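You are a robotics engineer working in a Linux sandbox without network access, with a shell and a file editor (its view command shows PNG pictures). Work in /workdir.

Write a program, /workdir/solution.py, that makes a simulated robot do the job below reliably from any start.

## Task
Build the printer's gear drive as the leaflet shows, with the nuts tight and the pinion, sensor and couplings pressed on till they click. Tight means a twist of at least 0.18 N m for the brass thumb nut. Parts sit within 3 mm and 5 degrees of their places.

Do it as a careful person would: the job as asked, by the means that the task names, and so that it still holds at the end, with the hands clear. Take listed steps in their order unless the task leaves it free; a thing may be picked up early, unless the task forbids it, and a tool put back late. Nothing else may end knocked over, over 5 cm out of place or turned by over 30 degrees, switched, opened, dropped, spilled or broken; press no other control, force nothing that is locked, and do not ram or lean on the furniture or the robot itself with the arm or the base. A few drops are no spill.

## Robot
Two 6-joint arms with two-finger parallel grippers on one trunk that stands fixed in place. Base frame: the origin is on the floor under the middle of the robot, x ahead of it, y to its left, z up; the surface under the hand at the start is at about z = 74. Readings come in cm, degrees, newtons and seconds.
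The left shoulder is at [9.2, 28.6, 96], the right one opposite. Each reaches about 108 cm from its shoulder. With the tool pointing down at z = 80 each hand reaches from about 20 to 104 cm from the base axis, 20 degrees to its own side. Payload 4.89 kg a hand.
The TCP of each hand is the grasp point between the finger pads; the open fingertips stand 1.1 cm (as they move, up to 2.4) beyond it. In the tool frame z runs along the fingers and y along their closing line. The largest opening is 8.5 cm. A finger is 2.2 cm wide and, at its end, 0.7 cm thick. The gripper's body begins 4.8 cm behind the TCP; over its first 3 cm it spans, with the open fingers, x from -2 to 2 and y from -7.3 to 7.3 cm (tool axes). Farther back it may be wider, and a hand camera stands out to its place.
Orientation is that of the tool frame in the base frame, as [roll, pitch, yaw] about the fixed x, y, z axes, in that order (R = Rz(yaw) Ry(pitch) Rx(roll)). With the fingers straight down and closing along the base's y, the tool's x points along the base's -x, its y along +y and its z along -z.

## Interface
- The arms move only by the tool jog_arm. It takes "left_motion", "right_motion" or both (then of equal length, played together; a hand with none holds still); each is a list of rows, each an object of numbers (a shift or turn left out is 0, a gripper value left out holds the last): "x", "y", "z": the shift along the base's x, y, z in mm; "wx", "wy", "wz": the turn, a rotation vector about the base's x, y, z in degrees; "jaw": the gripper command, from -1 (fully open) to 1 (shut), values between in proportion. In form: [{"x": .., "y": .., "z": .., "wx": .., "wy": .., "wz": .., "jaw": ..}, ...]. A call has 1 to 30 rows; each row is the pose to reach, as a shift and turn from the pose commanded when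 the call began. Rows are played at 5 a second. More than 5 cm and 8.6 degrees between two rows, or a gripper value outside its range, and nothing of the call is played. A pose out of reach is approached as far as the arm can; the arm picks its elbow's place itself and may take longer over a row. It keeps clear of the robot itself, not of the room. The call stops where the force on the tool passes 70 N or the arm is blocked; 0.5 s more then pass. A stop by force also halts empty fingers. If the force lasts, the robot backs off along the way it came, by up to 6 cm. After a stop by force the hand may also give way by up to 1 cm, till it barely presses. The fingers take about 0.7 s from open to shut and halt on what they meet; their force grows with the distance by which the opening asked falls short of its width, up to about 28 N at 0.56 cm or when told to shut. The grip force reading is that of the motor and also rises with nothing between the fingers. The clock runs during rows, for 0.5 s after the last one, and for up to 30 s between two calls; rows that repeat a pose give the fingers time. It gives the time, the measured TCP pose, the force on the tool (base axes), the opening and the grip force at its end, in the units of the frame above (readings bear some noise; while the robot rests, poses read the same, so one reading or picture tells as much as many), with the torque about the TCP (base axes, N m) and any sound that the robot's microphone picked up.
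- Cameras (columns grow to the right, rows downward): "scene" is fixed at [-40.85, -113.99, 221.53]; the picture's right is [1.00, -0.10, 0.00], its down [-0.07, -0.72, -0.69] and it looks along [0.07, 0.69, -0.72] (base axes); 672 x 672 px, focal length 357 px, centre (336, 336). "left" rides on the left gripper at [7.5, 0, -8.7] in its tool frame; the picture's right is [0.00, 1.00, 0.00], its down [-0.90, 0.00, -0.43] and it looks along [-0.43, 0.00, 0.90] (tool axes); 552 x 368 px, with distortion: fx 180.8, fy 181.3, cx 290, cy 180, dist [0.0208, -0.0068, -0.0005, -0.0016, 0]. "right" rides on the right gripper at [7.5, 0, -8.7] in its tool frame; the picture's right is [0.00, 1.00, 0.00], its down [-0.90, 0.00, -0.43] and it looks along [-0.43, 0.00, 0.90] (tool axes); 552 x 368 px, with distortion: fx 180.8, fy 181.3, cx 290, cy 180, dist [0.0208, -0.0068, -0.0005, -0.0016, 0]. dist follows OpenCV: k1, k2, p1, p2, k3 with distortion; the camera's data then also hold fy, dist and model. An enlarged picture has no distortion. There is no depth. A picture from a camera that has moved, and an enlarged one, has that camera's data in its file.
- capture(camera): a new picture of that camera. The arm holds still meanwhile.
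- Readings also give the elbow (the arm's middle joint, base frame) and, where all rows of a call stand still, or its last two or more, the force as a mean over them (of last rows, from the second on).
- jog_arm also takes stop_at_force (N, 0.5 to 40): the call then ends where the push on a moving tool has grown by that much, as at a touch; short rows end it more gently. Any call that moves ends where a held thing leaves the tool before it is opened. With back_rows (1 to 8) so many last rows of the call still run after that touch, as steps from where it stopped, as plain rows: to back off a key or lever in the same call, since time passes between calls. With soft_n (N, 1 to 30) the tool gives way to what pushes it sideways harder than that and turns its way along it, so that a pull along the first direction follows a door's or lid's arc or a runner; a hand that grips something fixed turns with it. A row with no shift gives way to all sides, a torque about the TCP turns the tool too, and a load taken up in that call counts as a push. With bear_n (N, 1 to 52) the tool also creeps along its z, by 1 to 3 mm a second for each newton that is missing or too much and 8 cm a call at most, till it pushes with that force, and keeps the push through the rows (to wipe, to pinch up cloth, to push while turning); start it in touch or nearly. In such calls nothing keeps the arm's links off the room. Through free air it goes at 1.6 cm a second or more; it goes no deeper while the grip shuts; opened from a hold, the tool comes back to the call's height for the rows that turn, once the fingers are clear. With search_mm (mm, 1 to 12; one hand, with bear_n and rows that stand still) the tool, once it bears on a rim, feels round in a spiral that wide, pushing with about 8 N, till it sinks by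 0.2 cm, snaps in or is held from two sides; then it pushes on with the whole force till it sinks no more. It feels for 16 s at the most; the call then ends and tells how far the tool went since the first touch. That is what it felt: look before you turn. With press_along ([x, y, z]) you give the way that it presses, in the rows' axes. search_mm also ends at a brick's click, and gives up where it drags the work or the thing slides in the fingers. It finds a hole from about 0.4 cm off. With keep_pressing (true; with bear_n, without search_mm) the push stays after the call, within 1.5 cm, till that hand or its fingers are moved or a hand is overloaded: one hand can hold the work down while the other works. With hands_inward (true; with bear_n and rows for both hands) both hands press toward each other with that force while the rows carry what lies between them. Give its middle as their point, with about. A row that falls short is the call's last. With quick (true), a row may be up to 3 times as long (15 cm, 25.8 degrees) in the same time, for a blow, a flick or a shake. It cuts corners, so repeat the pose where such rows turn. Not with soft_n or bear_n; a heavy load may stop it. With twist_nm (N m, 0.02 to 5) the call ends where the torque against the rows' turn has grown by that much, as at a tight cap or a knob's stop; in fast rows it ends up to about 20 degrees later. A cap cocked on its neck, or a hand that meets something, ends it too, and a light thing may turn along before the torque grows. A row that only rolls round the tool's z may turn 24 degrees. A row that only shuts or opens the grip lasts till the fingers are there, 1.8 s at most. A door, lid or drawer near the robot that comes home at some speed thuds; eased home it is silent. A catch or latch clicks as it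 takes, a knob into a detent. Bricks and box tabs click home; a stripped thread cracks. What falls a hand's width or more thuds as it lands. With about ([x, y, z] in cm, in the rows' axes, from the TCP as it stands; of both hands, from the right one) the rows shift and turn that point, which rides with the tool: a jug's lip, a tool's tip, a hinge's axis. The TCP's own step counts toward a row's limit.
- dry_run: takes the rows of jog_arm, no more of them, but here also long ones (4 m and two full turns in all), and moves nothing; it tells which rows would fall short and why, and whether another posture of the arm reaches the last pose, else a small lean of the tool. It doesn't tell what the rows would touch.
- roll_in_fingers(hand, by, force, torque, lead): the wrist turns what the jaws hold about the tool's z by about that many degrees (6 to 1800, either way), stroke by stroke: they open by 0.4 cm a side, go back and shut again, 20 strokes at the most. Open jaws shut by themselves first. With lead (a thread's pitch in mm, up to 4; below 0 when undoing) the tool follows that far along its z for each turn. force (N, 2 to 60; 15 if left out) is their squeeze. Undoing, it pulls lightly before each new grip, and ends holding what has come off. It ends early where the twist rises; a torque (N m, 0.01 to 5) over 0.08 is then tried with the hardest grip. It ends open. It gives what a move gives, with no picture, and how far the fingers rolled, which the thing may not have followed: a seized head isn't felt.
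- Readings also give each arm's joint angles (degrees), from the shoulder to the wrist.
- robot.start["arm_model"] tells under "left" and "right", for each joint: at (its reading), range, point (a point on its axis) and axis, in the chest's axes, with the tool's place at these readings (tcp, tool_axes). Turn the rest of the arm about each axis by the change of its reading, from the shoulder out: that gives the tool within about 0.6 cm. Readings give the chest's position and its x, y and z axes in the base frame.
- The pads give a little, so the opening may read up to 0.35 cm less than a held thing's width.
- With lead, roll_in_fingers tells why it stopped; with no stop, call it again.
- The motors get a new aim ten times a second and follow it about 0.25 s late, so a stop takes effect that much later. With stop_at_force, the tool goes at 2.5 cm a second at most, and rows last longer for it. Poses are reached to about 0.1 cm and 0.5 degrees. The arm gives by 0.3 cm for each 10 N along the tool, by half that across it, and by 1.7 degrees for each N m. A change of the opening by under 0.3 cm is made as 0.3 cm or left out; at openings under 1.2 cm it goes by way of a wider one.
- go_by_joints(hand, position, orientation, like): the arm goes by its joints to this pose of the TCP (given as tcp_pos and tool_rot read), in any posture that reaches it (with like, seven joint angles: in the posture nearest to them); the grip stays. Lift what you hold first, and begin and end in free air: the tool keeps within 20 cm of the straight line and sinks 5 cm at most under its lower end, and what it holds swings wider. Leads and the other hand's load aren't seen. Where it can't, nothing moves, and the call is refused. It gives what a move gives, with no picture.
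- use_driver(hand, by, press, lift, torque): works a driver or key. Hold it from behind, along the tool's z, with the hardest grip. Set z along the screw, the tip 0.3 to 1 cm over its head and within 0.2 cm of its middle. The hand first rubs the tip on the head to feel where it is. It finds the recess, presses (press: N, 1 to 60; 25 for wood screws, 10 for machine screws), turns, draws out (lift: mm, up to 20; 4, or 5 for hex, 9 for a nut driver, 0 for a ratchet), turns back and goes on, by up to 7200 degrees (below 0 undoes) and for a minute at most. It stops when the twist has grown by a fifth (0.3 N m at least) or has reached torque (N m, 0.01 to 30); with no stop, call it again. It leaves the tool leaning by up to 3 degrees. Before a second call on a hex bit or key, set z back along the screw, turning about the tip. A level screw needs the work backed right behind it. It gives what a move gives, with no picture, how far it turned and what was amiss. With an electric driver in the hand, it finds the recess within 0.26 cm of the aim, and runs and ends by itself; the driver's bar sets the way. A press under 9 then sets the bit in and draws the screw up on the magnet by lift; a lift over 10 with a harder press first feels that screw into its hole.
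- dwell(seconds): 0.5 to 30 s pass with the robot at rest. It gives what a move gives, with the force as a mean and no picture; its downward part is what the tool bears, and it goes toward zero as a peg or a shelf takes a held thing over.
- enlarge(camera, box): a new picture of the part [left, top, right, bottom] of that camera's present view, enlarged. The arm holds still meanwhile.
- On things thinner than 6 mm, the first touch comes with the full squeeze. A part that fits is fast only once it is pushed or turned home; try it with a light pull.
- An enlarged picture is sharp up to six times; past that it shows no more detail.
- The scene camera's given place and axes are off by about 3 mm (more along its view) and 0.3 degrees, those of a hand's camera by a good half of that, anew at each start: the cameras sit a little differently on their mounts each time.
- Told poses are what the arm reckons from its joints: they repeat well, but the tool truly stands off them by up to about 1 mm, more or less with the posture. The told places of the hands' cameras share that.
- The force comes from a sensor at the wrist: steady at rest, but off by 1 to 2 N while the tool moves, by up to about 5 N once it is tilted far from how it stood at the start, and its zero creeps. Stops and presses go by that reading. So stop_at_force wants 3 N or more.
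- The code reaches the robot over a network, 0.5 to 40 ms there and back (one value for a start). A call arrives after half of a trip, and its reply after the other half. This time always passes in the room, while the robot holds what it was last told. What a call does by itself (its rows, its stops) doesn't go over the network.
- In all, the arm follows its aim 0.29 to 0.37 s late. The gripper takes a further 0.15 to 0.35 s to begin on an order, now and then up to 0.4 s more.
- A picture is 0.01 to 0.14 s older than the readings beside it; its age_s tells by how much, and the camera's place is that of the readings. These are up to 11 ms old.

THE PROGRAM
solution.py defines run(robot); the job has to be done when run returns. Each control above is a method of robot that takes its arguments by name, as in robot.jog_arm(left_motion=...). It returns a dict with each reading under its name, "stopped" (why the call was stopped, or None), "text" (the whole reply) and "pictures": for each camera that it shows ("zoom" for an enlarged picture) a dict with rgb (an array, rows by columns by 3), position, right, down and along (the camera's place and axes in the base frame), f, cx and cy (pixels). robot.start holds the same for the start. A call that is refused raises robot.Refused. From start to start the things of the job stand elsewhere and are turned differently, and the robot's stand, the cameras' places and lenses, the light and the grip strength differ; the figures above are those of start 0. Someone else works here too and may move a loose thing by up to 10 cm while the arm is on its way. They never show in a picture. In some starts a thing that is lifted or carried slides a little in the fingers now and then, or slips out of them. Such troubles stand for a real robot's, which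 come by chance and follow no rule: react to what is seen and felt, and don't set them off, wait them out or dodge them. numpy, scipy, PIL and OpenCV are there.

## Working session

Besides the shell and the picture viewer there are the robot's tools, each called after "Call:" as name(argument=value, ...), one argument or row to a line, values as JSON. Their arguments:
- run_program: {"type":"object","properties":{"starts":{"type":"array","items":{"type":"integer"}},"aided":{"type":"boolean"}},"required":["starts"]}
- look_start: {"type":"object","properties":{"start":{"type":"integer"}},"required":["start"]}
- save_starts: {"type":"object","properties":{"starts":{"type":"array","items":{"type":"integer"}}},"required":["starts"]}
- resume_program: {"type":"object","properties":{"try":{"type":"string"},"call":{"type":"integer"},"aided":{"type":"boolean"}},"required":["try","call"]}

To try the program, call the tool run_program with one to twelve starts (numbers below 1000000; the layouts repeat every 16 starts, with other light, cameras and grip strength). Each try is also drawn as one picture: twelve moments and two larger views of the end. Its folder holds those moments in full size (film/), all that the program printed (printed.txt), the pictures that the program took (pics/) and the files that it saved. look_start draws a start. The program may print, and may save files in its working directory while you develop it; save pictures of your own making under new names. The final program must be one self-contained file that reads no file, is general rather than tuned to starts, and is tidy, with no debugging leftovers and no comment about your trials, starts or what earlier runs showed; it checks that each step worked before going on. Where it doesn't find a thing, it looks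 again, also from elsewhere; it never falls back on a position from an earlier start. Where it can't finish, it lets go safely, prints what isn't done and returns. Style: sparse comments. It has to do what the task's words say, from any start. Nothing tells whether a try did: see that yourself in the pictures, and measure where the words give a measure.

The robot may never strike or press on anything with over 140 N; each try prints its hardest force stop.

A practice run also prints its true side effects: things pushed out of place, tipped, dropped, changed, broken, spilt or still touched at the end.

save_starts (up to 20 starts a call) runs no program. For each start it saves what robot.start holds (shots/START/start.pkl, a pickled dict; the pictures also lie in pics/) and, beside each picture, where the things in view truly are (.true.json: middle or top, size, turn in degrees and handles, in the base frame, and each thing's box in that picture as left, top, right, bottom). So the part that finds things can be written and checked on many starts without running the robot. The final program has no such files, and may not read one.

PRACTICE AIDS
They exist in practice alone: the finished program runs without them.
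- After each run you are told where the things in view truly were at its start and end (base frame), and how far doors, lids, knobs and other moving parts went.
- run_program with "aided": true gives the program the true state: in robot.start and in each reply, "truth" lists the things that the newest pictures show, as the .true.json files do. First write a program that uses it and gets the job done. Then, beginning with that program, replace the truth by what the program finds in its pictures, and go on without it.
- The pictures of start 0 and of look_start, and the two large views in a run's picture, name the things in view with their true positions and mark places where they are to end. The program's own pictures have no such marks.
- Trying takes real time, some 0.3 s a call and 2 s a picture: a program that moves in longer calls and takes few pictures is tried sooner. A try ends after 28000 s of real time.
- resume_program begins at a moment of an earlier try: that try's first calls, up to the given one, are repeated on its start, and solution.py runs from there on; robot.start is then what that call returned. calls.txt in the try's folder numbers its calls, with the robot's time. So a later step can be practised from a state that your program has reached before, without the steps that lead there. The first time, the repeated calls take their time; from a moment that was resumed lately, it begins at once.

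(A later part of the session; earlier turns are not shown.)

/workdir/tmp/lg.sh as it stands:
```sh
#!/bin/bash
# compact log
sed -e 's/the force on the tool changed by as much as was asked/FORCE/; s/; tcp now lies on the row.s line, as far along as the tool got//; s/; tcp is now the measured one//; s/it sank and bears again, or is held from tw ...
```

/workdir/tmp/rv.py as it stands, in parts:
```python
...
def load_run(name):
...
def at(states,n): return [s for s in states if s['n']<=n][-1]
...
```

Call:
run_program(
  starts=[19,20,21,22,23,25,26,27,45,30,31,48],
)

```text
start 19: the program ran to its end; ended at 1371 s after 465 calls; force stops 0; side effects: none; picture: runs/015_start19/film.png
truly, at the start (base frame, cm): main gear middle [81.4, 30.9, 75.9], turned 108.0 degrees; bridge gear middle [69.5, 38.1, 75.9], turned 42.0 degrees; step gear middle [83.1, 21.4, 75.9], turned 1.0 degrees; drum gear middle [73.0, 19.4, 75.9], turned -90.0 degrees; idler gear middle [93.2, 39.6, 75.9], turned 67.0 degrees; reduction gear middle [92.8, 21.5, 75.9], turned 74.0 degrees; relay gear middle [79.2, 37.2, 76.0], turned -180.0 degrees; fuser gear middle [91.7, 11.2, 75.3], turned -161.0 degrees; clutch gear middle [69.7, 29.9, 75.9], turned 149.0 degrees; gear cover middle [87.4, -30.8, 76.5], turned -90.0 degrees; spacer sleeve middle [74.3, -30.7, 76.0], turned -98.0 degrees; spacer sleeve middle [79.0, -29.8, 76.0], turned 104.0 degrees; spacer sleeve middle [76.2, -16.5, 75.4], turned -70.0 degrees; brass thumb nut middle [71.6, -20.0, 75.3], turned -90.0 degrees; brass thumb nut middle [71.6, -25.8, 75.3], turned -90.0 degrees; brass thumb nut middle [51.6, -29.8, 74.7], turned 8.0 degrees
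truly, at the end (base frame, cm): main gear middle [80.3, -3.3, 78.3], turned 71.0 degrees; bridge gear middle [78.9, -6.3, 78.3], turned -37.0 degrees; step gear middle [81.9, -8.3, 78.3], turned -49.0 degrees; drum gear middle [85.4, -5.3, 78.3], turned -93.0 degrees; idler gear middle [78.3, 1.3, 78.3], turned 37.0 degrees; reduction gear middle [82.2, 2.7, 78.3], turned 100.0 degrees; relay gear middle [80.9, 5.6, 78.3], turned 130.0 degrees; fuser gear middle [84.4, 6.2, 78.3], turned 144.0 degrees; clutch gear middle [77.7, 6.5, 78.3], turned 119.0 degrees; gear cover middle [81.6, -1.4, 80.9], turned -90.0 degrees; spacer sleeve middle [81.7, 9.3, 78.4], turned -63.0 degrees; spacer sleeve middle [86.1, -11.5, 78.4], turned 104.0 degrees; spacer sleeve middle [77.2, -11.5, 78.4], turned -99.0 degrees; brass thumb nut middle [77.2, -11.5, 80.8], turned -75.0 degrees; brass thumb nut middle [86.0, -11.5, 80.8], turned -104.0 degrees; brass thumb nut middle [81.7, 9.3, 80.8], turned 12.0 degrees
main for main: it slipped out of the fingers
bridge for bridge: it slipped out of the fingers

start 20: the program ran to its end; ended at 1457 s after 468 calls; force stops 0; side effects: none; picture: runs/015_start20/film.png
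truly, at the start (base frame, cm): main gear middle [81.4, 33.2, 75.9], turned -90.0 degrees; bridge gear middle [70.5, 41.3, 75.9], turned 93.0 degrees; step gear middle [90.6, 26.8, 75.9], turned 69.0 degrees; drum gear middle [73.0, 24.4, 75.9], turned -90.0 degrees; idler gear middle [87.6, 39.4, 75.9], turned 118.0 degrees; reduction gear middle [89.8, 33.2, 75.9], turned -90.0 degrees; relay gear middle [78.6, 44.2, 75.9], turned 176.0 degrees; fuser gear middle [90.9, 46.4, 75.9], turned -1.0 degrees; clutch gear middle [74.7, 33.5, 75.9], turned 83.0 degrees; gear cover middle [88.5, -25.8, 76.5], turned 99.0 degrees; spacer sleeve middle [75.3, -16.6, 76.0], turned -54.0 degrees; spacer sleeve middle [77.7, -41.5, 74.6], turned -175.0 degrees; spacer sleeve middle [76.3, -21.4, 76.0], turned -59.0 degrees; brass thumb nut middle [71.6, -15.0, 75.3], turned -90.0 degrees; brass thumb nut middle [71.6, -20.8, 75.3], turned -90.0 degrees; brass thumb nut middle [60.6, -22.0, 74.7], turned -83.0 degrees
truly, at the end (base frame, cm): main gear middle [80.4, 1.7, 78.3], turned -88.0 degrees; bridge gear middle [79.1, -1.2, 78.3], turned 18.0 degrees; step gear middle [82.0, -3.3, 78.3], turned 9.0 degrees; drum gear middle [85.6, -0.4, 78.3], turned -88.0 degrees; idler gear middle [78.5, 6.3, 78.3], turned 11.0 degrees; reduction gear middle [82.4, 7.7, 78.3], turned -78.0 degrees; relay gear middle [81.1, 10.6, 78.3], turned 145.0 degrees; fuser gear middle [84.5, 11.2, 78.3], turned -79.0 degrees; clutch gear middle [77.8, 11.5, 78.3], turned 68.0 degrees; gear cover middle [81.7, 3.7, 80.9], turned -90.0 degrees; spacer sleeve middle [86.2, -6.5, 78.4], turned -54.0 degrees; spacer sleeve middle [77.4, -6.5, 78.4], turned -143.0 degrees; spacer sleeve middle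 [81.8, 14.3, 78.4], turned -83.0 degrees; brass thumb nut middle [77.4, -6.5, 80.8], turned -120.0 degrees; brass thumb nut middle [81.8, 14.3, 80.8], turned -103.0 degrees; brass thumb nut middle [86.2, -6.5, 80.8], turned -97.0 degrees
pinion for pinion: it isn't where it was seen

start 21: the program ran to its end; ended at 1559 s after 517 calls; force stops 0; side effects: none; picture: runs/015_start21/film.png
truly, at the start (base frame, cm): main gear middle [78.6, 29.4, 75.9], turned -8.0 degrees; bridge gear middle [70.0, 39.6, 75.9], turned -139.0 degrees; step gear middle [91.0, 14.8, 75.9], turned -176.0 degrees; drum gear middle [73.0, 19.4, 75.9], turned -90.0 degrees; idler gear middle [90.7, 34.1, 75.9], turned -176.0 degrees; reduction gear middle [89.8, 28.2, 75.9], turned -90.0 degrees; relay gear middle [81.8, 22.6, 75.9], turned 33.0 degrees; fuser gear middle [83.4, 38.8, 75.9], turned -52.0 degrees; clutch gear middle [71.2, 25.0, 75.9], turned 174.0 degrees; gear cover middle [87.4, -30.8, 76.5], turned -90.0 degrees; spacer sleeve middle [73.2, -30.2, 76.0], turned 127.0 degrees; spacer sleeve middle [81.3, -15.0, 74.6], turned -6.0 degrees; spacer sleeve middle [78.1, -46.9, 74.6], turned 177.0 degrees; brass thumb nut middle [71.6, -20.0, 75.3], turned -90.0 degrees; brass thumb nut middle [71.6, -25.8, 75.3], turned -90.0 degrees; brass thumb nut middle [64.1, -33.9, 74.7], turned 5.0 degrees
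truly, at the end (base frame, cm): main gear middle [80.3, -3.3, 78.3], turned -5.0 degrees; bridge gear middle [79.0, -6.2, 78.3], turned 130.0 degrees; step gear middle [81.9, -8.2, 78.3], turned 127.0 degrees; drum gear middle [85.4, -5.2, 78.3], turned -101.0 degrees; idler gear middle [78.3, 1.3, 78.3], turned 153.0 degrees; reduction gear middle [82.3, 2.8, 78.3], turned -60.0 degrees; relay gear middle [80.9, 5.7, 78.3], turned -10.0 degrees; fuser gear middle [84.3, 6.3, 78.3], turned -81.0 degrees; clutch gear middle [77.6, 6.5, 78.3], turned 144.0 degrees; gear cover middle [81.6, -1.3, 80.9], turned -90.0 degrees; spacer sleeve middle [81.6, 9.4, 78.4], turned -175.0 degrees; spacer sleeve middle [77.3, -11.4, 78.4], turned -100.0 degrees; spacer sleeve middle [86.1, -11.4, 78.4], turned -143.0 degrees; brass thumb nut middle [81.6, 9.4, 80.8], turned -130.0 degrees; brass thumb nut middle [86.1, -11.4, 80.8], turned -105.0 degrees; brass thumb nut middle [77.3, -11.4, 80.8], turned -11.0 degrees
sensor for tab: it isn't where it was seen
pinion for pinion: it isn't where it was seen
coupling for drum: it can't be brought to its place as it is held

start 22: the program ran to its end; ended at 1518 s after 526 calls; force stops 0; side effects: none; picture: runs/015_start22/film.png
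truly, at the start (base frame, cm): main gear middle [81.8, 39.3, 75.9], turned -51.0 degrees; bridge gear middle [72.3, 37.9, 75.9], turned -173.0 degrees; step gear middle [89.8, 47.4, 75.8], turned -150.0 degrees; drum gear middle [93.2, 25.6, 75.9], turned -1.0 degrees; idler gear middle [93.6, 39.8, 75.9], turned 28.0 degrees; reduction gear middle [71.4, 47.7, 75.7], turned -101.0 degrees; relay gear middle [81.4, 24.4, 75.9], turned -90.0 degrees; fuser gear middle [78.3, 46.6, 75.9], turned 104.0 degrees; clutch gear middle [71.9, 30.7, 75.9], turned -139.0 degrees; gear cover middle [87.4, -25.8, 76.5], turned -90.0 degrees; spacer sleeve middle [76.2, -18.7, 76.0], turned -5.0 degrees; spacer sleeve middle [75.7, -25.8, 76.0], turned 166.0 degrees; brass thumb nut middle [71.6, -15.0, 75.3], turned -90.0 degrees; brass thumb nut middle [60.1, -19.0, 74.7], turned -129.0 degrees; brass thumb nut middle [58.0, -29.3, 74.7], turned -76.0 degrees; drive coupling middle [63.7, -30.9, 74.7], turned 102.0 degrees
truly, at the end (base frame, cm): main gear middle [80.5, 1.6, 78.3], turned -36.0 degrees; bridge gear middle [79.2, -1.3, 78.3], turned 112.0 degrees; step gear middle [82.1, -3.3, 78.3], turned 137.0 degrees; drum gear middle [85.6, -0.4, 78.3], turned -43.0 degrees; idler gear middle [78.5, 6.2, 78.3], turned 6.0 degrees; reduction gear middle [82.5, 7.7, 78.3], turned -13.0 degrees; relay gear middle [81.1, 10.6, 78.3], turned -101.0 degrees; fuser gear middle [84.5, 11.2, 78.3], turned 93.0 degrees; clutch gear middle [77.9, 11.5, 78.3], turned -138.0 degrees; gear cover middle [81.8, 3.6, 80.9], turned -90.0 degrees; spacer sleeve middle [81.9, 14.3, 78.4], turned 83.0 degrees; spacer sleeve middle [86.3, -6.5, 78.4], turned 176.0 degrees; spacer sleeve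 middle [77.4, -6.5, 78.4], turned -17.0 degrees; brass thumb nut middle [77.4, -6.5, 80.8], turned -120.0 degrees; brass thumb nut middle [86.2, -6.5, 80.8], turned -158.0 degrees; brass thumb nut middle [81.9, 14.3, 80.8], turned -91.0 degrees
pinion for pinion: it isn't where it was seen
reduction for reduction: the grip missed
reduction for reduction: the grip missed
reduction for reduction: the grip missed
reduction for reduction: it didn't go on
relay for relay: it slipped out of the fingers
relay for relay: the arm was stopped on its way

start 23: the program ran to its end; ended at 1523 s after 492 calls; force stops 0; side effects: none; picture: runs/015_start23/film.png
truly, at the start (base frame, cm): main gear middle [80.5, 36.3, 75.9], turned 17.0 degrees; bridge gear middle [69.4, 44.1, 75.9], turned 150.0 degrees; step gear middle [80.5, 26.8, 75.9], turned 57.0 degrees; drum gear middle [73.0, 24.4, 75.9], turned -90.0 degrees; idler gear middle [80.2, 47.9, 75.7], turned -88.0 degrees; reduction gear middle [93.0, 38.1, 75.9], turned -115.0 degrees; relay gear middle [93.2, 47.5, 75.3], turned 176.0 degrees; fuser gear middle [90.0, 30.6, 75.9], turned 65.0 degrees; clutch gear middle [73.3, 35.3, 75.9], turned -11.0 degrees; gear cover middle [93.9, -29.9, 76.3], turned -3.0 degrees; spacer sleeve middle [78.8, -24.9, 76.0], turned -167.0 degrees; spacer sleeve middle [87.0, -20.8, 76.0], turned -73.0 degrees; spacer sleeve middle [78.4, -11.6, 75.4], turned -158.0 degrees; brass thumb nut middle [71.6, -20.8, 75.3], turned -90.0 degrees; brass thumb nut middle [51.6, -33.5, 74.7], turned 34.0 degrees; drive coupling middle [66.1, -26.4, 74.7], turned -175.0 degrees
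truly, at the end (base frame, cm): main gear middle [80.3, 1.6, 78.3], turned 32.0 degrees; bridge gear middle [78.9, -1.3, 78.3], turned 77.0 degrees; step gear middle [81.9, -3.4, 78.3], turned 53.0 degrees; drum gear middle [85.5, -0.5, 78.3], turned -87.0 degrees; idler gear middle [78.4, 6.2, 78.3], turned -149.0 degrees; reduction gear middle [82.4, 7.6, 78.3], turned -101.0 degrees; relay gear middle [81.1, 10.5, 78.3], turned 83.0 degrees; fuser gear middle [84.6, 11.1, 78.3], turned 5.0 degrees; clutch gear middle [77.8, 11.5, 78.3], turned -35.0 degrees; gear cover middle [81.7, 3.7, 80.9], turned -91.0 degrees; spacer sleeve middle [81.9, 14.3, 78.4], turned -97.0 degrees; spacer sleeve middle [77.1, -6.5, 78.4], turned -29.0 degrees; spacer sleeve middle [85.9, -6.6, 78.4], turned 174.0 degrees; brass thumb nut middle [81.9, 14.2, 80.8], turned -159.0 degrees; brass thumb nut middle [77.2, -6.5, 80.8], turned -75.0 degrees; brass thumb nut middle [85.9, -6.6, 80.8], turned 35.0 degrees
sensor for tab: the arm was stopped on its way
sensor for tab: the arm was stopped on its way
cover for studs: it isn't where it was seen
cover for studs: it isn't where it was seen

start 25: the program ran to its end; ended at 1439 s after 497 calls; force stops 0; side effects: none; picture: runs/015_start25/film.png
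truly, at the start (base frame, cm): main gear middle [83.2, 37.4, 75.8], turned -85.0 degrees; bridge gear middle [72.6, 36.2, 75.9], turned 3.0 degrees; step gear middle [89.1, 16.6, 75.9], turned -2.0 degrees; drum gear middle [73.0, 14.4, 75.9], turned -90.0 degrees; idler gear middle [92.5, 32.8, 75.9], turned -25.0 degrees; reduction gear middle [92.4, 26.2, 75.9], turned -104.0 degrees; relay gear middle [79.8, 15.5, 76.0], turned 80.0 degrees; fuser gear middle [85.4, 29.3, 75.9], turned -26.0 degrees; clutch gear middle [71.5, 21.9, 75.9], turned 5.0 degrees; gear cover middle [87.4, -35.8, 76.5], turned -90.0 degrees; spacer sleeve middle [85.1, -19.7, 74.6], turned -178.0 degrees; spacer sleeve middle [74.1, -32.8, 76.0], turned 175.0 degrees; spacer sleeve middle [79.1, -30.8, 76.0], turned 156.0 degrees; brass thumb nut middle [78.5, -26.7, 75.3], turned 73.0 degrees; brass thumb nut middle [70.0, -31.4, 75.3], turned -16.0 degrees; brass thumb nut middle [56.6, -36.9, 74.7], turned 28.0 degrees
truly, at the end (base frame, cm): main gear middle [80.4, -8.3, 78.3], turned -111.0 degrees; bridge gear middle [73.2, 37.1, 75.9], turned 3.0 degrees; step gear middle [82.0, -13.3, 78.3], turned -63.0 degrees; drum gear middle [85.6, -10.3, 78.3], turned -57.0 degrees; idler gear middle [78.4, -3.7, 78.3], turned -130.0 degrees; reduction gear middle [82.4, -2.2, 78.3], turned -168.0 degrees; relay gear middle [81.0, 0.6, 78.3], turned 65.0 degrees; fuser gear middle [84.5, 1.3, 78.3], turned 4.0 degrees; clutch gear middle [77.8, 1.5, 78.3], turned 7.0 degrees; gear cover middle [81.8, -6.3, 80.9], turned -90.0 degrees; spacer sleeve middle [77.4, -16.4, 78.4], turned -176.0 degrees; spacer sleeve middle [81.8, 4.4, 78.4], turned -125.0 degrees; spacer sleeve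 middle [86.1, -16.4, 78.4], turned 157.0 degrees; brass thumb nut middle [86.2, -16.4, 80.8], turned 119.0 degrees; brass thumb nut middle [81.8, 4.4, 80.8], turned -28.0 degrees; brass thumb nut middle [77.4, -16.4, 80.8], turned 15.0 degrees
main for main: it isn't where it was seen
bridge for bridge: the grip missed
bridge for bridge: the grip missed
bridge for bridge: the grip missed
bridge for bridge: the grip missed
bridge for bridge: the grip missed
SKIP the bridge couldn't be fitted

start 26: the program ran to its end; ended at 1466 s after 486 calls; force stops 0; side effects: none; picture: runs/015_start26/film.png
truly, at the start (base frame, cm): main gear middle [86.4, 23.2, 75.9], turned -90.0 degrees; bridge gear middle [75.9, 36.0, 75.9], turned -162.0 degrees; step gear middle [95.4, 18.9, 75.9], turned -173.0 degrees; drum gear middle [78.0, 14.4, 75.9], turned -90.0 degrees; idler gear middle [99.4, 28.7, 75.8], turned 48.0 degrees; reduction gear middle [88.7, 33.8, 75.9], turned -179.0 degrees; relay gear middle [88.1, 15.8, 76.0], turned 44.0 degrees; fuser gear middle [82.3, 38.0, 75.3], turned 161.0 degrees; clutch gear middle [80.8, 29.1, 75.9], turned 26.0 degrees; gear cover middle [92.4, -35.8, 76.5], turned -90.0 degrees; spacer sleeve middle [80.8, -30.2, 76.0], turned 114.0 degrees; spacer sleeve middle [79.5, -35.2, 76.0], turned -177.0 degrees; brass thumb nut middle [76.6, -25.0, 75.3], turned -90.0 degrees; brass thumb nut middle [62.5, -27.1, 74.7], turned 92.0 degrees; brass thumb nut middle [67.2, -36.6, 74.7], turned -112.0 degrees; drive coupling middle [62.6, -32.7, 74.7], turned -171.0 degrees
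truly, at the end (base frame, cm): main gear middle [85.4, -8.5, 78.3], turned -146.0 degrees; bridge gear middle [84.1, -11.4, 78.3], turned 169.0 degrees; step gear middle [87.0, -13.4, 78.3], turned 128.0 degrees; drum gear middle [90.5, -10.5, 78.3], turned -102.0 degrees; idler gear middle [83.4, -3.9, 78.3], turned 27.0 degrees; reduction gear middle [87.3, -2.4, 78.3], turned -179.0 degrees; relay gear middle [86.0, 0.5, 78.3], turned 0.0 degrees; fuser gear middle [89.4, 1.1, 78.3], turned 84.0 degrees; clutch gear middle [82.6, 1.3, 78.3], turned 25.0 degrees; gear cover middle [86.7, -6.5, 80.9], turned -90.0 degrees; spacer sleeve middle [86.7, 4.2, 78.4], turned 174.0 degrees; spacer sleeve middle [91.2, -16.6, 78.4], turned 176.0 degrees; spacer sleeve middle [82.3, -16.6, 78.4], turned 172.0 degrees; brass thumb nut middle [82.3, -16.6, 80.8], turned -115.0 degrees; brass thumb nut middle [91.1, -16.6, 80.8], turned 78.0 degrees; brass thumb nut middle [86.7, 4.2, 80.8], turned -76.0 degrees

start 27: the program ran to its end; ended at 1445 s after 454 calls; force stops 0; side effects: none; picture: runs/015_start27/film.png
truly, at the start (base frame, cm): main gear middle [93.2, 46.4, 75.9], turned -84.0 degrees; bridge gear middle [69.0, 46.7, 75.9], turned 163.0 degrees; step gear middle [82.9, 34.8, 75.9], turned -9.0 degrees; drum gear middle [73.0, 29.4, 75.9], turned -90.0 degrees; idler gear middle [86.7, 47.6, 75.9], turned -79.0 degrees; reduction gear middle [89.8, 38.2, 75.9], turned -90.0 degrees; relay gear middle [81.6, 26.8, 75.9], turned 119.0 degrees; fuser gear middle [87.8, 29.5, 75.9], turned 171.0 degrees; clutch gear middle [75.6, 40.7, 75.9], turned 16.0 degrees; gear cover middle [87.4, -20.8, 76.5], turned -90.0 degrees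; spacer sleeve middle [77.2, -10.0, 76.0], turned -90.0 degrees; spacer sleeve middle [77.2, -14.6, 76.0], turned -90.0 degrees; spacer sleeve middle [81.2, -6.3, 75.4], turned -175.0 degrees; brass thumb nut middle [71.6, -10.0, 75.3], turned -90.0 degrees; brass thumb nut middle [71.6, -15.8, 75.3], turned -90.0 degrees; brass thumb nut middle [61.3, -19.6, 74.7], turned -158.0 degrees
truly, at the end (base frame, cm): main gear middle [80.2, 6.7, 78.3], turned -70.0 degrees; bridge gear middle [78.9, 3.8, 78.3], turned 86.0 degrees; step gear middle [81.8, 1.7, 78.3], turned -24.0 degrees; drum gear middle [85.3, 4.7, 78.3], turned -105.0 degrees; idler gear middle [78.2, 11.3, 78.3], turned -110.0 degrees; reduction gear middle [82.2, 12.7, 78.3], turned -79.0 degrees; relay gear middle [80.9, 15.6, 78.3], turned 104.0 degrees; fuser gear middle [84.3, 16.2, 78.3], turned 109.0 degrees; clutch gear middle [77.6, 16.5, 78.3], turned 4.0 degrees; gear cover middle [81.5, 8.7, 80.9], turned -90.0 degrees; spacer sleeve middle [81.6, 19.3, 78.4], turned -51.0 degrees; spacer sleeve middle [85.9, -1.5, 78.4], turned -96.0 degrees; spacer sleeve middle [77.1, -1.5, 78.4], turned 125.0 degrees; brass thumb nut middle [77.1, -1.4, 80.8], turned -169.0 degrees; brass thumb nut middle [81.6, 19.3, 80.8], turned -138.0 degrees; brass thumb nut middle [85.9, -1.5, 80.8], turned 143.0 degrees

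start 45: the program ran to its end; ended at 109 s after 73 calls; force stops 0; side effects: none; picture: runs/015_start45/film.png
truly, at the start (base frame, cm): main gear middle [81.4, 28.2, 75.9], turned -90.0 degrees; bridge gear middle [71.1, 38.9, 75.9], turned 13.0 degrees; step gear middle [87.7, 14.9, 75.9], turned -8.0 degrees; drum gear middle [73.0, 19.4, 75.9], turned -90.0 degrees; idler gear middle [88.7, 43.0, 75.6], turned -107.0 degrees; reduction gear middle [92.8, 27.3, 75.9], turned -104.0 degrees; relay gear middle [81.4, 19.4, 75.9], turned -90.0 degrees; fuser gear middle [86.2, 33.9, 75.9], turned 105.0 degrees; clutch gear middle [74.9, 28.8, 75.9], turned 20.0 degrees; gear cover middle [87.4, -30.8, 76.5], turned -90.0 degrees; spacer sleeve middle [76.6, -22.7, 76.0], turned -171.0 degrees; spacer sleeve middle [75.5, -26.0, 76.0], turned 146.0 degrees; spacer sleeve middle [74.2, -35.2, 76.0], turned 136.0 degrees; brass thumb nut middle [71.6, -20.0, 75.3], turned -90.0 degrees; brass thumb nut middle [71.6, -25.8, 75.3], turned -90.0 degrees; brass thumb nut middle [71.1, -43.1, 75.3], turned -39.0 degrees
truly, at the end (base frame, cm): main gear middle [81.4, 28.2, 75.9], turned -90.0 degrees; bridge gear middle [71.1, 38.9, 75.9], turned 13.0 degrees; step gear middle [87.7, 14.9, 75.9], turned -8.0 degrees; drum gear middle [73.0, 19.4, 75.9], turned -90.0 degrees; idler gear middle [88.7, 43.0, 75.6], turned -107.0 degrees; reduction gear middle [92.8, 27.3, 75.9], turned -104.0 degrees; relay gear middle [81.4, 19.4, 75.9], turned -90.0 degrees; fuser gear middle [86.2, 33.9, 75.9], turned 105.0 degrees; clutch gear middle [74.9, 28.8, 75.9], turned 20.0 degrees; gear cover middle [87.4, -30.8, 76.5], turned -90.0 degrees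; spacer sleeve middle [76.6, -22.7, 76.0], turned -171.0 degrees; spacer sleeve middle [75.5, -26.0, 76.0], turned 146.0 degrees; spacer sleeve middle [74.2, -35.2, 76.0], turned 136.0 degrees; brass thumb nut middle [71.6, -20.0, 75.3], turned -90.0 degrees; brass thumb nut middle [71.6, -25.8, 75.3], turned -90.0 degrees; brass thumb nut middle [71.1, -43.1, 75.3], turned -39.0 degrees
Looking round: the frame isn't where it was seen
Looking round: the frame isn't where it was seen
Looking round: the frame isn't where it was seen
Stopped: the frame couldn't be made out. Not done: sensor (tab), pinion (pinion), idler (idler), main (main), drum (drum), step (step), bridge (bridge), reduction (reduction), clutch (clutch), fuser (fuser), relay (relay), sleeve (left stud), sleeve (back stud), sleeve (front stud), cover (studs), nut (left stud), nut (back stud), nut (front stud), coupling (fuser), coupling (drum)

start 30: the program ran to its end; ended at 1518 s after 492 calls; force stops 0; side effects: none; picture: runs/015_start30/film.png
truly, at the start (base frame, cm): main gear middle [81.4, 23.2, 75.9], turned -90.0 degrees; bridge gear middle [75.0, 33.9, 75.9], turned 12.0 degrees; step gear middle [88.5, 9.9, 75.9], turned 176.0 degrees; drum gear middle [73.0, 14.4, 75.9], turned -90.0 degrees; idler gear middle [78.9, 14.8, 75.9], turned 88.0 degrees; reduction gear middle [93.5, 25.2, 75.9], turned 144.0 degrees; relay gear middle [89.9, 15.9, 76.0], turned 9.0 degrees; fuser gear middle [99.0, 7.5, 75.3], turned -164.0 degrees; clutch gear middle [70.2, 24.7, 75.9], turned 0.0 degrees; gear cover middle [89.0, -33.3, 76.5], turned 94.0 degrees; spacer sleeve middle [77.9, -35.9, 76.0], turned 114.0 degrees; spacer sleeve middle [79.2, -23.5, 76.0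], turned -11.0 degrees; spacer sleeve middle [76.1, -32.5, 76.0], turned 114.0 degrees; brass thumb nut middle [71.6, -25.0, 75.3], turned -90.0 degrees; brass thumb nut middle [71.6, -30.8, 75.3], turned -90.0 degrees; brass thumb nut middle [63.6, -36.8, 74.7], turned -98.0 degrees
truly, at the end (base frame, cm): main gear middle [79.9, -8.4, 78.3], turned -76.0 degrees; bridge gear middle [78.5, -11.3, 78.3], turned -52.0 degrees; step gear middle [81.4, -13.4, 78.3], turned 116.0 degrees; drum gear middle [85.0, -10.5, 78.3], turned -59.0 degrees; idler gear middle [77.9, -3.8, 78.3], turned 57.0 degrees; reduction gear middle [81.9, -2.4, 78.3], turned 172.0 degrees; relay gear middle [80.6, 0.6, 78.3], turned -54.0 degrees; fuser gear middle [84.1, 1.1, 78.3], turned 7.0 degrees; clutch gear middle [77.4, 1.5, 78.3], turned 2.0 degrees; gear cover middle [81.3, -6.3, 80.9], turned -91.0 degrees; spacer sleeve middle [76.7, -16.4, 78.4], turned 128.0 degrees; spacer sleeve middle [81.4, 4.2, 78.4], turned 83.0 degrees; spacer sleeve middle [85.5, -16.6, 78.4], turned 139.0 degrees; brass thumb nut middle [85.5, -16.6, 80.8], turned -127.0 degrees; brass thumb nut middle [81.4, 4.2, 80.8], turned -103.0 degrees; brass thumb nut middle [76.7, -16.5, 80.8], turned -81.0 degrees
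pinion for pinion: it isn't where it was seen
pinion for pinion: it isn't where it was seen
bridge for bridge: it slipped out of the fingers
cover for studs: it slipped out of the fingers

start 31: the program ran to its end; ended at 3082 s after 1361 calls; force stops 0; side effects: none; picture: runs/015_start31/film.png
truly, at the start (base frame, cm): main gear middle [81.4, 28.2, 75.9], turned -90.0 degrees; bridge gear middle [72.1, 33.8, 75.9], turned 15.0 degrees; step gear middle [87.6, 17.3, 75.9], turned -159.0 degrees; drum gear middle [73.0, 19.4, 75.9], turned -90.0 degrees; idler gear middle [94.7, 39.9, 75.8], turned -120.0 degrees; reduction gear middle [94.5, 28.0, 75.8], turned -168.0 degrees; relay gear middle [68.2, 42.1, 75.3], turned 76.0 degrees; fuser gear middle [84.9, 41.4, 75.9], turned 155.0 degrees; clutch gear middle [70.6, 28.1, 75.9], turned -163.0 degrees; gear cover middle [87.4, -30.8, 76.5], turned -90.0 degrees; spacer sleeve middle [85.1, -16.4, 75.4], turned -169.0 degrees; spacer sleeve middle [78.8, -28.5, 76.0], turned 14.0 degrees; spacer sleeve middle [79.0, -42.5, 76.0], turned -70.0 degrees; brass thumb nut middle [71.6, -20.0, 75.3], turned -90.0 degrees; brass thumb nut middle [71.6, -25.8, 75.3], turned -90.0 degrees; brass thumb nut middle [57.2, -32.8, 74.7], turned -141.0 degrees
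truly, at the end (base frame, cm): main gear middle [82.4, 4.3, 78.3], turned -169.0 degrees; bridge gear middle [78.7, 10.7, 78.5], turned -26.0 degrees; step gear middle [84.8, -0.4, 78.3], turned 106.0 degrees; drum gear middle [87.8, 3.1, 78.3], turned -109.0 degrees; idler gear middle [82.6, 14.4, 78.2], turned -155.0 degrees; reduction gear middle [92.8, 25.6, 75.8], turned -59.0 degrees; relay gear middle [66.0, 0.1, 75.3], turned 37.0 degrees; fuser gear middle [84.9, 14.4, 78.3], turned 79.0 degrees; clutch gear middle [78.2, 13.6, 78.3], turned -154.0 degrees; gear cover middle [93.1, 2.4, 79.0], turned -84.0 degrees; spacer sleeve middle [81.7, 17.1, 78.4], turned -76.0 degrees; spacer sleeve middle [81.0, 12.3, 77.6], turned -154.0 degrees; spacer sleeve middle [82.3, 10.6, 78.4], turned -39.0 degrees; brass thumb nut middle [81.8, 17.0, 80.5], turned -44.0 degrees; brass thumb nut middle [88.0, -15.1, 74.7], turned 78.0 degrees; brass thumb nut middle [80.5, 12.6, 79.2], turned -151.0 degrees
reduction for reduction: it isn't where it was seen
reduction for reduction: it isn't where it was seen
reduction for reduction: it isn't where it was seen
SKIP the reduction couldn't be fitted
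clutch for clutch: it slipped out of the fingers
fuser for fuser: it slipped out of the fingers
relay for relay: it slipped out of the fingers
relay for relay: it can't be gripped as it lies
relay for relay: it didn't go on
relay for relay: it slipped out of the fingers
relay for relay: it didn't go on
SKIP the relay couldn't be fitted
sleeve for left stud: it slipped out of the fingers
sleeve for back stud: it slipped out of the fingers
sleeve for back stud: it wasn't found
sleeve for back stud: it wasn't found
sleeve for back stud: it wasn't found
sleeve for back stud: it wasn't found
SKIP the sleeve couldn't be fitted
sleeve for front stud: it wasn't found
sleeve for front stud: it wasn't found
sleeve for front stud: it wasn't found
sleeve for front stud: it wasn't found
sleeve for front stud: it wasn't found
SKIP the sleeve couldn't be fitted
cover for studs: it slipped out of the fingers
cover for studs: it isn't where it was seen
cover for studs: it isn't where it was seen
cover for studs: it isn't where it was seen
cover for studs: it isn't where it was seen
SKIP the cover couldn't be fitted
nut for left stud: it slipped out of the fingers
nut for back stud: it slipped out of the fingers
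nut for back stud: the grip missed
nut for back stud: the grip missed
nut for back stud: it isn't where it was seen
nut for back stud: it isn't where it was seen
SKIP the nut couldn't be fitted
nut for front stud: the grip missed
nut for front stud: the grip missed
nut for front stud: the grip missed
nut for front stud: the grip missed
nut for front stud: the grip missed
SKIP the nut couldn't be fitted
coupling for fuser: it slipped out of the fingers
coupling for drum: it wasn't found
f.load else 4)
  File "solution.py", line 593, in move
    if self.jog(poses[:n], width, **options)["stopped"] or not self.at(poses[n - 1]):
       ~~~~~~~~^^^^^^^^^^^^^^^^^^^^^^^^^^^^^
  File "solution.py", line 586, in jog
    return self.note(self.robot.jog_arm(**{self.side + "_motion": rows}, **options))
                     ~~~~~~~~~~~~~~~~~~^^^^^^^^^^^^^^^^^^^^^^^^^^^^^^^^^^^^^^^^^^^^
  File "solution.py", line 1549, in call
    if time.time() - _T0 > LIMIT[0]: raise RuntimeError('time limit')
                                     ^^^^^^^^^^^^^^^^^^^^^^^^^^^^^^^^
RuntimeError: time limit

start 48: the program ran to its end; ended at 2622 s after 1026 calls; force stops 0; side effects: none; picture: runs/015_start48/film.png
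truly, at the start (base frame, cm): main gear middle [80.0, 35.3, 75.9], turned 99.0 degrees; bridge gear middle [71.4, 44.9, 75.9], turned -163.0 degrees; step gear middle [82.3, 25.7, 75.9], turned 82.0 degrees; drum gear middle [73.0, 29.4, 75.9], turned -90.0 degrees; idler gear middle [69.8, 53.0, 75.6], turned 83.0 degrees; reduction gear middle [90.1, 42.0, 75.9], turned -93.0 degrees; relay gear middle [91.3, 51.3, 75.9], turned 54.0 degrees; fuser gear middle [84.7, 44.9, 75.9], turned 8.0 degrees; clutch gear middle [73.0, 38.2, 75.9], turned -90.0 degrees; gear cover middle [87.4, -20.8, 76.5], turned -90.0 degrees; spacer sleeve middle [76.7, -28.4, 76.0], turned 38.0 degrees; spacer sleeve middle [77.5, -11.8, 76.0], turned 71.0 degrees; spacer sleeve middle [75.2, -20.8, 76.0], turned -127.0 degrees; brass thumb nut middle [71.6, -10.0, 75.3], turned -90.0 degrees; brass thumb nut middle [51.7, -11.7, 74.7], turned 169.0 degrees; brass thumb nut middle [57.7, -24.2, 74.7], turned 70.0 degrees
truly, at the end (base frame, cm): main gear middle [93.9, 13.0, 75.3], turned 73.0 degrees; bridge gear middle [66.0, 9.9, 75.3], turned -7.0 degrees; step gear middle [93.5, 7.5, 75.3], turned -2.0 degrees; drum gear middle [61.9, -0.2, 75.4], turned 174.0 degrees; idler gear middle [80.2, 4.6, 78.6], turned -115.0 degrees; reduction gear middle [83.5, 7.2, 78.5], turned 24.0 degrees; relay gear middle [81.3, 9.6, 78.5], turned 55.0 degrees; fuser gear middle [84.3, 11.2, 78.5], turned 135.0 degrees; clutch gear middle [77.9, 9.3, 78.4], turned 97.0 degrees; gear cover middle [83.9, -3.2, 82.6], turned -73.0 degrees; spacer sleeve middle [80.8, 13.3, 78.4], turned -108.0 degrees; spacer sleeve middle [86.2, 0.0, 78.8], turned 151.0 degrees; spacer sleeve middle [61.8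, -10.1, 75.4], turned -141.0 degrees; brass thumb nut middle [68.2, 6.6, 74.7], turned 142.0 degrees; brass thumb nut middle [51.7, -11.7, 74.7], turned 169.0 degrees; brass thumb nut middle [80.8, 13.3, 80.6], turned 47.0 degrees
gers
step for step: it can't be gripped as it lies
step for step: it can't be gripped as it lies
step for step: it can't be gripped as it lies
step for step: it can't be gripped as it lies
SKIP the step couldn't be fitted
bridge for bridge: it slipped out of the fingers
bridge for bridge: the frame isn't where it was seen
bridge for bridge: it didn't go on
bridge for bridge: it didn't go on
bridge for bridge: it didn't go on
SKIP the bridge couldn't be fitted
reduction for reduction: it slipped out of the fingers
reduction for reduction: it didn't go on
reduction for reduction: it didn't go on
clutch for clutch: it slipped out of the fingers
clutch for clutch: the arm was stopped on its way
fuser for fuser: it slipped out of the fingers
relay for relay: it slipped out of the fingers
sleeve for left stud: it slipped out of the fingers
sleeve for left stud: it isn't seen in its place
sleeve for left stud: it isn't where it was seen
sleeve for left stud: it didn't go on
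sleeve for left stud: it didn't go on
SKIP the sleeve couldn't be fitted
sleeve for back stud: it isn't where it was seen
sleeve for back stud: it isn't where it was seen
sleeve for back stud: it isn't where it was seen
sleeve for back stud: it slipped out of the fingers
sleeve for back stud: it isn't where it was seen
SKIP the sleeve couldn't be fitted
sleeve for front stud: it isn't where it was seen
sleeve for front stud: it slipped out of the fingers
sleeve for front stud: it isn't where it was seen
sleeve for front stud: it isn't where it was seen
sleeve for front stud: it isn't where it was seen
SKIP the sleeve couldn't be fitted
cover for studs: it slipped out of the fingers
cover for studs: the grip missed
cover for studs: it isn't where it was seen
cover for studs: the grip missed
cover for studs: the grip missed
SKIP the cover couldn't be fitted
nut for left stud: it slipped out of the fingers
^^^^^^^^^^^^^^
  File "solution.py", line 593, in move
    if self.jog(poses[:n], width, **options)["stopped"] or not self.at(poses[n - 1]):
       ~~~~~~~~^^^^^^^^^^^^^^^^^^^^^^^^^^^^^
  File "solution.py", line 586, in jog
    return self.note(self.robot.jog_arm(**{self.side + "_motion": rows}, **options))
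                     ~~~~~~~~~~~~~~~~~~^^^^^^^^^^^^^^^^^^^^^^^^^^^^^^^^^^^^^^^^^^^^
  File "solution.py", line 1549, in call
    if time.time() - _T0 > LIMIT[0]: raise RuntimeError('time limit')
                                     ^^^^^^^^^^^^^^^^^^^^^^^^^^^^^^^^
RuntimeError: time limit
```

```bash
cd /workdir; tmp/lg.sh 015_start45 | head -12 | cut -c1-200; echo; tmp/lg.sh 015_start25 | sed -n '/== bridge/,/== reduction/p' | head -24 | cut -c1-220; echo; tmp/lg.sh 015_start22 | sed -n '/== reduction/,/== clutch/p' | cut -c1-200 | grep -v review
```

```text
[18 22s] find_frame 0.64 [81.72, -1.3, 77.0]
[18 22s] find_frame 0.76 [81.75, -1.2, 77.0]
[24 33s] !! calibrate the frame isn't where it was seen
[42 59s] find_frame 0.66 [81.78, -1.34, 77.0]
[42 59s] find_frame 0.72 [81.76, -1.16, 77.0]
[48 69s] !! calibrate the frame isn't where it was seen
[66 93s] find_frame 0.68 [81.76, -1.32, 77.0]
[66 93s] find_frame 0.74 [81.78, -1.17, 77.0]
[72 104s] !! calibrate the frame isn't where it was seen
[72 104s] !! prepare the frame couldn't be made out
[73 108s] end cpu 9 MB 230

[180 370s] == bridge bridge
[180 370s] plan ('left', 'seat', 'cost 1.94 w 1.2 tilt 2 lean 0 tip [0.0, 0.0, 1.9]')
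[182 374s] examine 1 bridge [73.12, 37.06, 75.35] tilt 0 sc 0.80
[182 374s] plan ('left', 'seat', 'cost 1.87 w 1.2 tilt 0 lean 0 tip [0.0, 0.0, 1.9]')
[184 377s] examine 2 bridge [73.22, 37.04, 75.44] tilt 5 sc 0.65
[184 377s] plan ('left', 'seat', 'cost 2.07 w 1.2 tilt 5 lean 0 tip [0.0, 0.0, 1.9]')
[186 382s] left {'stop_at_force': 6} [72.96, 37.17, 78.79] F [0.7, -0.7, 1.2] Tz 0.0 w 2.2 FORCE
[188 385s] !! pick the grip missed
[190 388s] frame [81.85, -6.26] -0.1 sc 0.77
[190 388s] review []
[190 388s] found bridge [73.22, 37.04, 75.44] tilt 5 sc 0.65 missing 0
[190 388s] plan ('left', 'seat', 'cost 2.09 w 1.2 tilt 5 lean 0 tip [0.0, 0.0, 1.9]')
[192 392s] examine 1 bridge [73.11, 37.03, 75.35] tilt 0 sc 0.83
[192 392s] plan ('left', 'seat', 'cost 1.91 w 1.2 tilt 0 lean 0 tip [0.0, 0.0, 1.9]')
[194 394s] examine 2 bridge [73.2, 37.02, 75.49] tilt 5 sc 0.68
[194 394s] plan ('left', 'seat', 'cost 2.12 w 1.2 tilt 5 lean 0 tip [0.0, 0.0, 1.9]')
[196 399s] left {'stop_at_force': 6} [72.97, 37.04, 78.78] F [-0.1, -0.2, 1.9] Tz -0.01 w 2.2 FORCE
[198 402s] !! pick the grip missed
[200 405s] frame [81.88, -6.25] -0.11 sc 0.77
[200 405s] review []
[200 405s] found bridge [73.2, 37.02, 75.49] tilt 5 sc 0.68 missing 0
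[200 405s] plan ('left', 'seat', 'cost 2.05 w 1.2 tilt 5 lean 0 tip [0.0, 0.0, 1.9]')
[202 409s] examine 1 bridge [73.11, 37.02, 75.35] tilt 0 sc 0.83
[202 409s] plan ('left', 'seat', 'cost 1.97 w 1.2 tilt 0 lean 0 tip [0.0, 0.0, 1.9]')

[200 422s] == reduction reduction
[200 422s] plan ('left', 'seat', 'cost 1.05 w 1.2 tilt 3 lean 0 tip [0.0, 0.0, 1.9]')
[202 426s] examine 1 reduction [71.4, 47.67, 75.16] tilt 11 sc 0.83
[202 426s] plan ('left', 'seat', 'cost 1.07 w 1.2 tilt 11 lean 0 tip [0.0, 0.0, 1.9]')
[204 428s] examine 2 reduction [71.42, 47.67, 75.29] tilt 12 sc 0.65
[204 428s] plan ('left', 'seat', 'cost 1.06 w 1.2 tilt 12 lean 0 tip [0.0, 0.0, 1.9]')
[206 434s] left {'stop_at_force': 6} [71.39, 48.39, 78.41] F [1.4, -0.1, 1.8] Tz -0.05 w 2.21 FORCE
[208 436s] !! pick the grip missed
[210 440s] frame [81.88, 3.7] 0.06 sc 0.75
[210 440s] found reduction [71.42, 47.67, 75.29] tilt 12 sc 0.65 missing 0
[210 440s] plan ('left', 'seat', 'cost 1.29 w 1.2 tilt 12 lean 0 tip [0.0, 0.0, 1.9]')
[212 444s] examine 1 reduction [71.37, 47.64, 75.19] tilt 11 sc 0.83
[212 444s] plan ('left', 'seat', 'cost 1.19 w 1.2 tilt 11 lean 0 tip [0.0, 0.0, 1.9]')
[214 446s] examine 2 reduction [71.38, 47.63, 75.3] tilt 12 sc 0.66
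[214 446s] plan ('left', 'seat', 'cost 1.30 w 1.2 tilt 12 lean 0 tip [0.0, 0.0, 1.9]')
[216 451s] left {'stop_at_force': 6} [71.37, 48.26, 78.39] F [1.2, 0.7, 2.0] Tz -0.07 w 2.16 FORCE
[218 454s] !! pick the grip missed
[220 457s] frame [81.89, 3.71] 0.11 sc 0.74
[220 457s] found reduction [71.38, 47.63, 75.3] tilt 12 sc 0.66 missing 0
[220 457s] plan ('left', 'seat', 'cost 1.36 w 1.2 tilt 12 lean 0 tip [0.0, 0.0, 1.9]')
[222 461s] examine 1 reduction [71.41, 47.64, 75.16] tilt 11 sc 0.83
[222 461s] plan ('left', 'seat', 'cost 1.22 w 1.2 tilt 11 lean 0 tip [0.0, 0.0, 1.9]')
[224 464s] examine 2 reduction [71.41, 47.64, 75.25] tilt 12 sc 0.65
[224 464s] plan ('left', 'seat', 'cost 1.19 w 1.2 tilt 12 lean 0 tip [0.0, 0.0, 1.9]')
[226 468s] left {'stop_at_force': 6} [71.41, 48.26, 78.38] F [1.4, -0.3, 1.4] Tz -0.07 w 2.21 FORCE
[228 470s] !! pick the grip missed
[230 474s] frame [81.88, 3.72] 0.09 sc 0.75
[230 474s] found reduction [71.41, 47.64, 75.25] tilt 12 sc 0.65 missing 0
[230 474s] plan ('left', 'seat', 'cost 1.51 w 1.2 tilt 12 lean 0 tip [0.0, 0.0, 1.9]')
[232 478s] examine 1 reduction [71.4, 47.66, 75.2] tilt 12 sc 0.82
[232 478s] plan ('left', 'seat', 'cost 1.26 w 1.2 tilt 12 lean 0 tip [0.0, 0.0, 1.9]')
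[234 480s] examine 2 reduction [71.4, 47.65, 75.28] tilt 12 sc 0.66
[234 480s] plan ('left', 'seat', 'cost 1.47 w 1.2 tilt 12 lean 0 tip [0.0, 0.0, 1.9]')
[236 485s] left {'stop_at_force': 6} [71.36, 48.25, 78.32] F [-0.6, 0.6, 5.7] Tz -0.04 w 2.23 
[240 494s] load w 1.15 [-0.16, 0.0, 0.02] [-0.0, 9.2, 0.0]
[240 494s] frame [81.95, 3.69] 0.09 sc 0.77
[242 501s] left SEARCH [81.8, 7.85, 82.92] F [1.0, -0.1, 0.0] Tz -0.01 w 1.15 went [-0.19, 0.02, -0.82] | SANK
[244 502s] load w 1.15 [-0.01, 0.0, 0.03] [0.1, -1.5, -0.0]
[244 502s] frame [81.96, 3.68] 0.08 sc 0.77
[246 508s] left SEARCH [82.0, 7.8, 82.72] F [-0.6, -0.2, 0.5] Tz 0.0 w 1.15 went [-0.05, -0.01, -1.03] | SANK
[248 509s] load w 1.15 [-0.01, 0.0, 0.01] [0.0, -1.2, -0.0]
[248 509s] frame [81.95, 3.7] 0.07 sc 0.77
[250 521s] left SEARCH [82.2, 7.79, 82.14] F [0.7, -0.2, 1.1] Tz -0.01 w 1.15 went [0.17, -0.03, -0.64] | SANK
[251 522s] !! lower_on it didn't go on
[254 526s] load w 1.15 [-0.01, -0.0, 0.01] [0.1, -0.5, -0.0]
[256 530s] left {'stop_at_force': 3} [65.56, 0.2, 78.31] F [-0.1, -0.3, 0.6] Tz -0.02 w 1.15 FORCE
[258 533s] released [-15.94, -3.73, -3.02] tilt 0
[260 535s] frame [81.89, 3.7] 0.04 sc 0.75
[260 535s] found reduction [65.96, -0.06, 75.35] tilt 1 sc 0.65 missing 0
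[260 535s] plan ('left', 'seat', 'cost 1.25 w 1.2 tilt 1 lean 0 tip [0.0, 0.0, 2.0]')
[262 537s] examine 1 reduction [65.88, 0.02, 75.35] tilt 0 sc 0.79
[262 537s] plan ('left', 'seat', 'cost 1.19 w 1.2 tilt 0 lean 0 tip [0.0, 0.0, 1.9]')
[264 541s] examine 2 reduction [65.86, 0.06, 75.45] tilt 2 sc 0.75
[264 541s] plan ('left', 'seat', 'cost 1.55 w 1.2 tilt 2 lean 0 tip [0.0, 0.0, 1.9]')
[266 546s] left {'stop_at_force': 6} [65.9, -0.09, 78.37] F [0.7, 0.0, 0.2] Tz -0.01 w 2.16 
[270 554s] load w 1.2 [-0.02, 0.0, -0.02] [-0.1, -1.2, -0.0]
[270 554s] frame [81.94, 3.68] 0.13 sc 0.77
[272 564s] left SEARCH [82.51, 7.66, 81.35] F [1.6, 0.0, 1.2] Tz -0.03 w 1.2 went [-0.06, 0.0, 0.0] | SANK
[274 567s] released [0.55, 3.99, 0.08] tilt 0
[276 569s] frame [81.89, 3.68] 0.06 sc 0.77
[276 569s] verified reduction 0.79 absent [('clutch', 0.18)]
[276 569s] == clutch clutch
```

```bash
cd /workdir/tmp && python3 rv.py 015_start25 182 184 && cp m0.png m1.png && python3 rv.py 015_start22 202 204 && python3 -c "
import cv2,numpy as np
cv2.imwrite('m0.png',np.vstack([cv2.imread('m1.png'),cv2.imread('m0.png')]))
from rv import *
for r in ('015_start25','015_start22'):
    s=at(load_run(r),184); print([(i,T[:3,3].round(2)) for i,T in s['boards']])
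"; grep prepared ../runs/015*/log.txt | cut -c1-220
```

```text
[(1, array([ 81.38, -35.76,  74.65])), (0, array([81.3 , 23.18, 74.6 ]))]
[(1, array([ 81.43, -25.83,  74.6 ])), (0, array([81.35, 33.17, 74.58]))]
../runs/015_start19/log.txt:[41 74s 129r] prepared [81.89, -1.24, 77.0] [[0.0, 0.0, 0.01], [-0.02, 0.05, 0.05]] missing [] cpu 11
../runs/015_start20/log.txt:[41 75s 127r] prepared [81.89, 3.7, 77.0] [[0.0, 0.0, 0.01], [-0.01, -0.01, -0.02]] missing [('nut', 1)] cpu 10
../runs/015_start21/log.txt:[41 77s 148r] prepared [81.89, -1.28, 77.0] [[0.0, 0.0, 0.05], [-0.0, -0.0, 0.0]] missing [('sleeve', 1)] cpu 13
../runs/015_start22/log.txt:[41 76s 145r] prepared [81.89, 3.69, 77.0] [[0.0, 0.0, 0.03], [0.04, 0.08, 0.05]] missing [('pinion', -1), ('nut', 1)] cpu 12
../runs/015_start23/log.txt:[41 77s 133r] prepared [81.92, 3.69, 77.0] [[0.0, 0.0, 0.04], [-0.01, 0.05, 0.03]] missing [] cpu 11
../runs/015_start25/log.txt:[41 75s 147r] prepared [81.84, -6.27, 77.0] [[0.0, 0.0, 0.03], [-0.09, 0.03, -0.1]] missing [('sleeve', 1)] cpu 12
../runs/015_start26/log.txt:[41 74s 146r] prepared [86.9, -6.32, 77.0] [[0.0, 0.0, 0.02], [0.03, -0.03, -0.04]] missing [('idler', 1), ('bridge', -1)] cpu 12
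../runs/015_start27/log.txt:[41 77s 136r] prepared [81.9, 8.71, 77.0] [[0.0, 0.0, -0.01], [0.02, -0.11, 0.06]] missing [('pinion', -1), ('nut', 1)] cpu 12
../runs/015_start30/log.txt:[41 74s 132r] prepared [81.9, -6.26, 77.0] [[0.0, 0.0, 0.01], [-0.01, 0.01, 0.0]] missing [] cpu 11
../runs/015_start31/log.txt:[41 72s 131r] prepared [81.89, -1.25, 77.0] [[0.0, 0.0, 0.02], [-0.06, 0.02, -0.07]] missing [] cpu 10
../runs/015_start48/log.txt:[41 75s 135r] prepared [81.96, 8.79, 77.0] [[0.0, 0.0, -0.07], [0.06, 0.06, -0.02]] missing [('pinion', 1), ('nut', -1)] cpu 12
```

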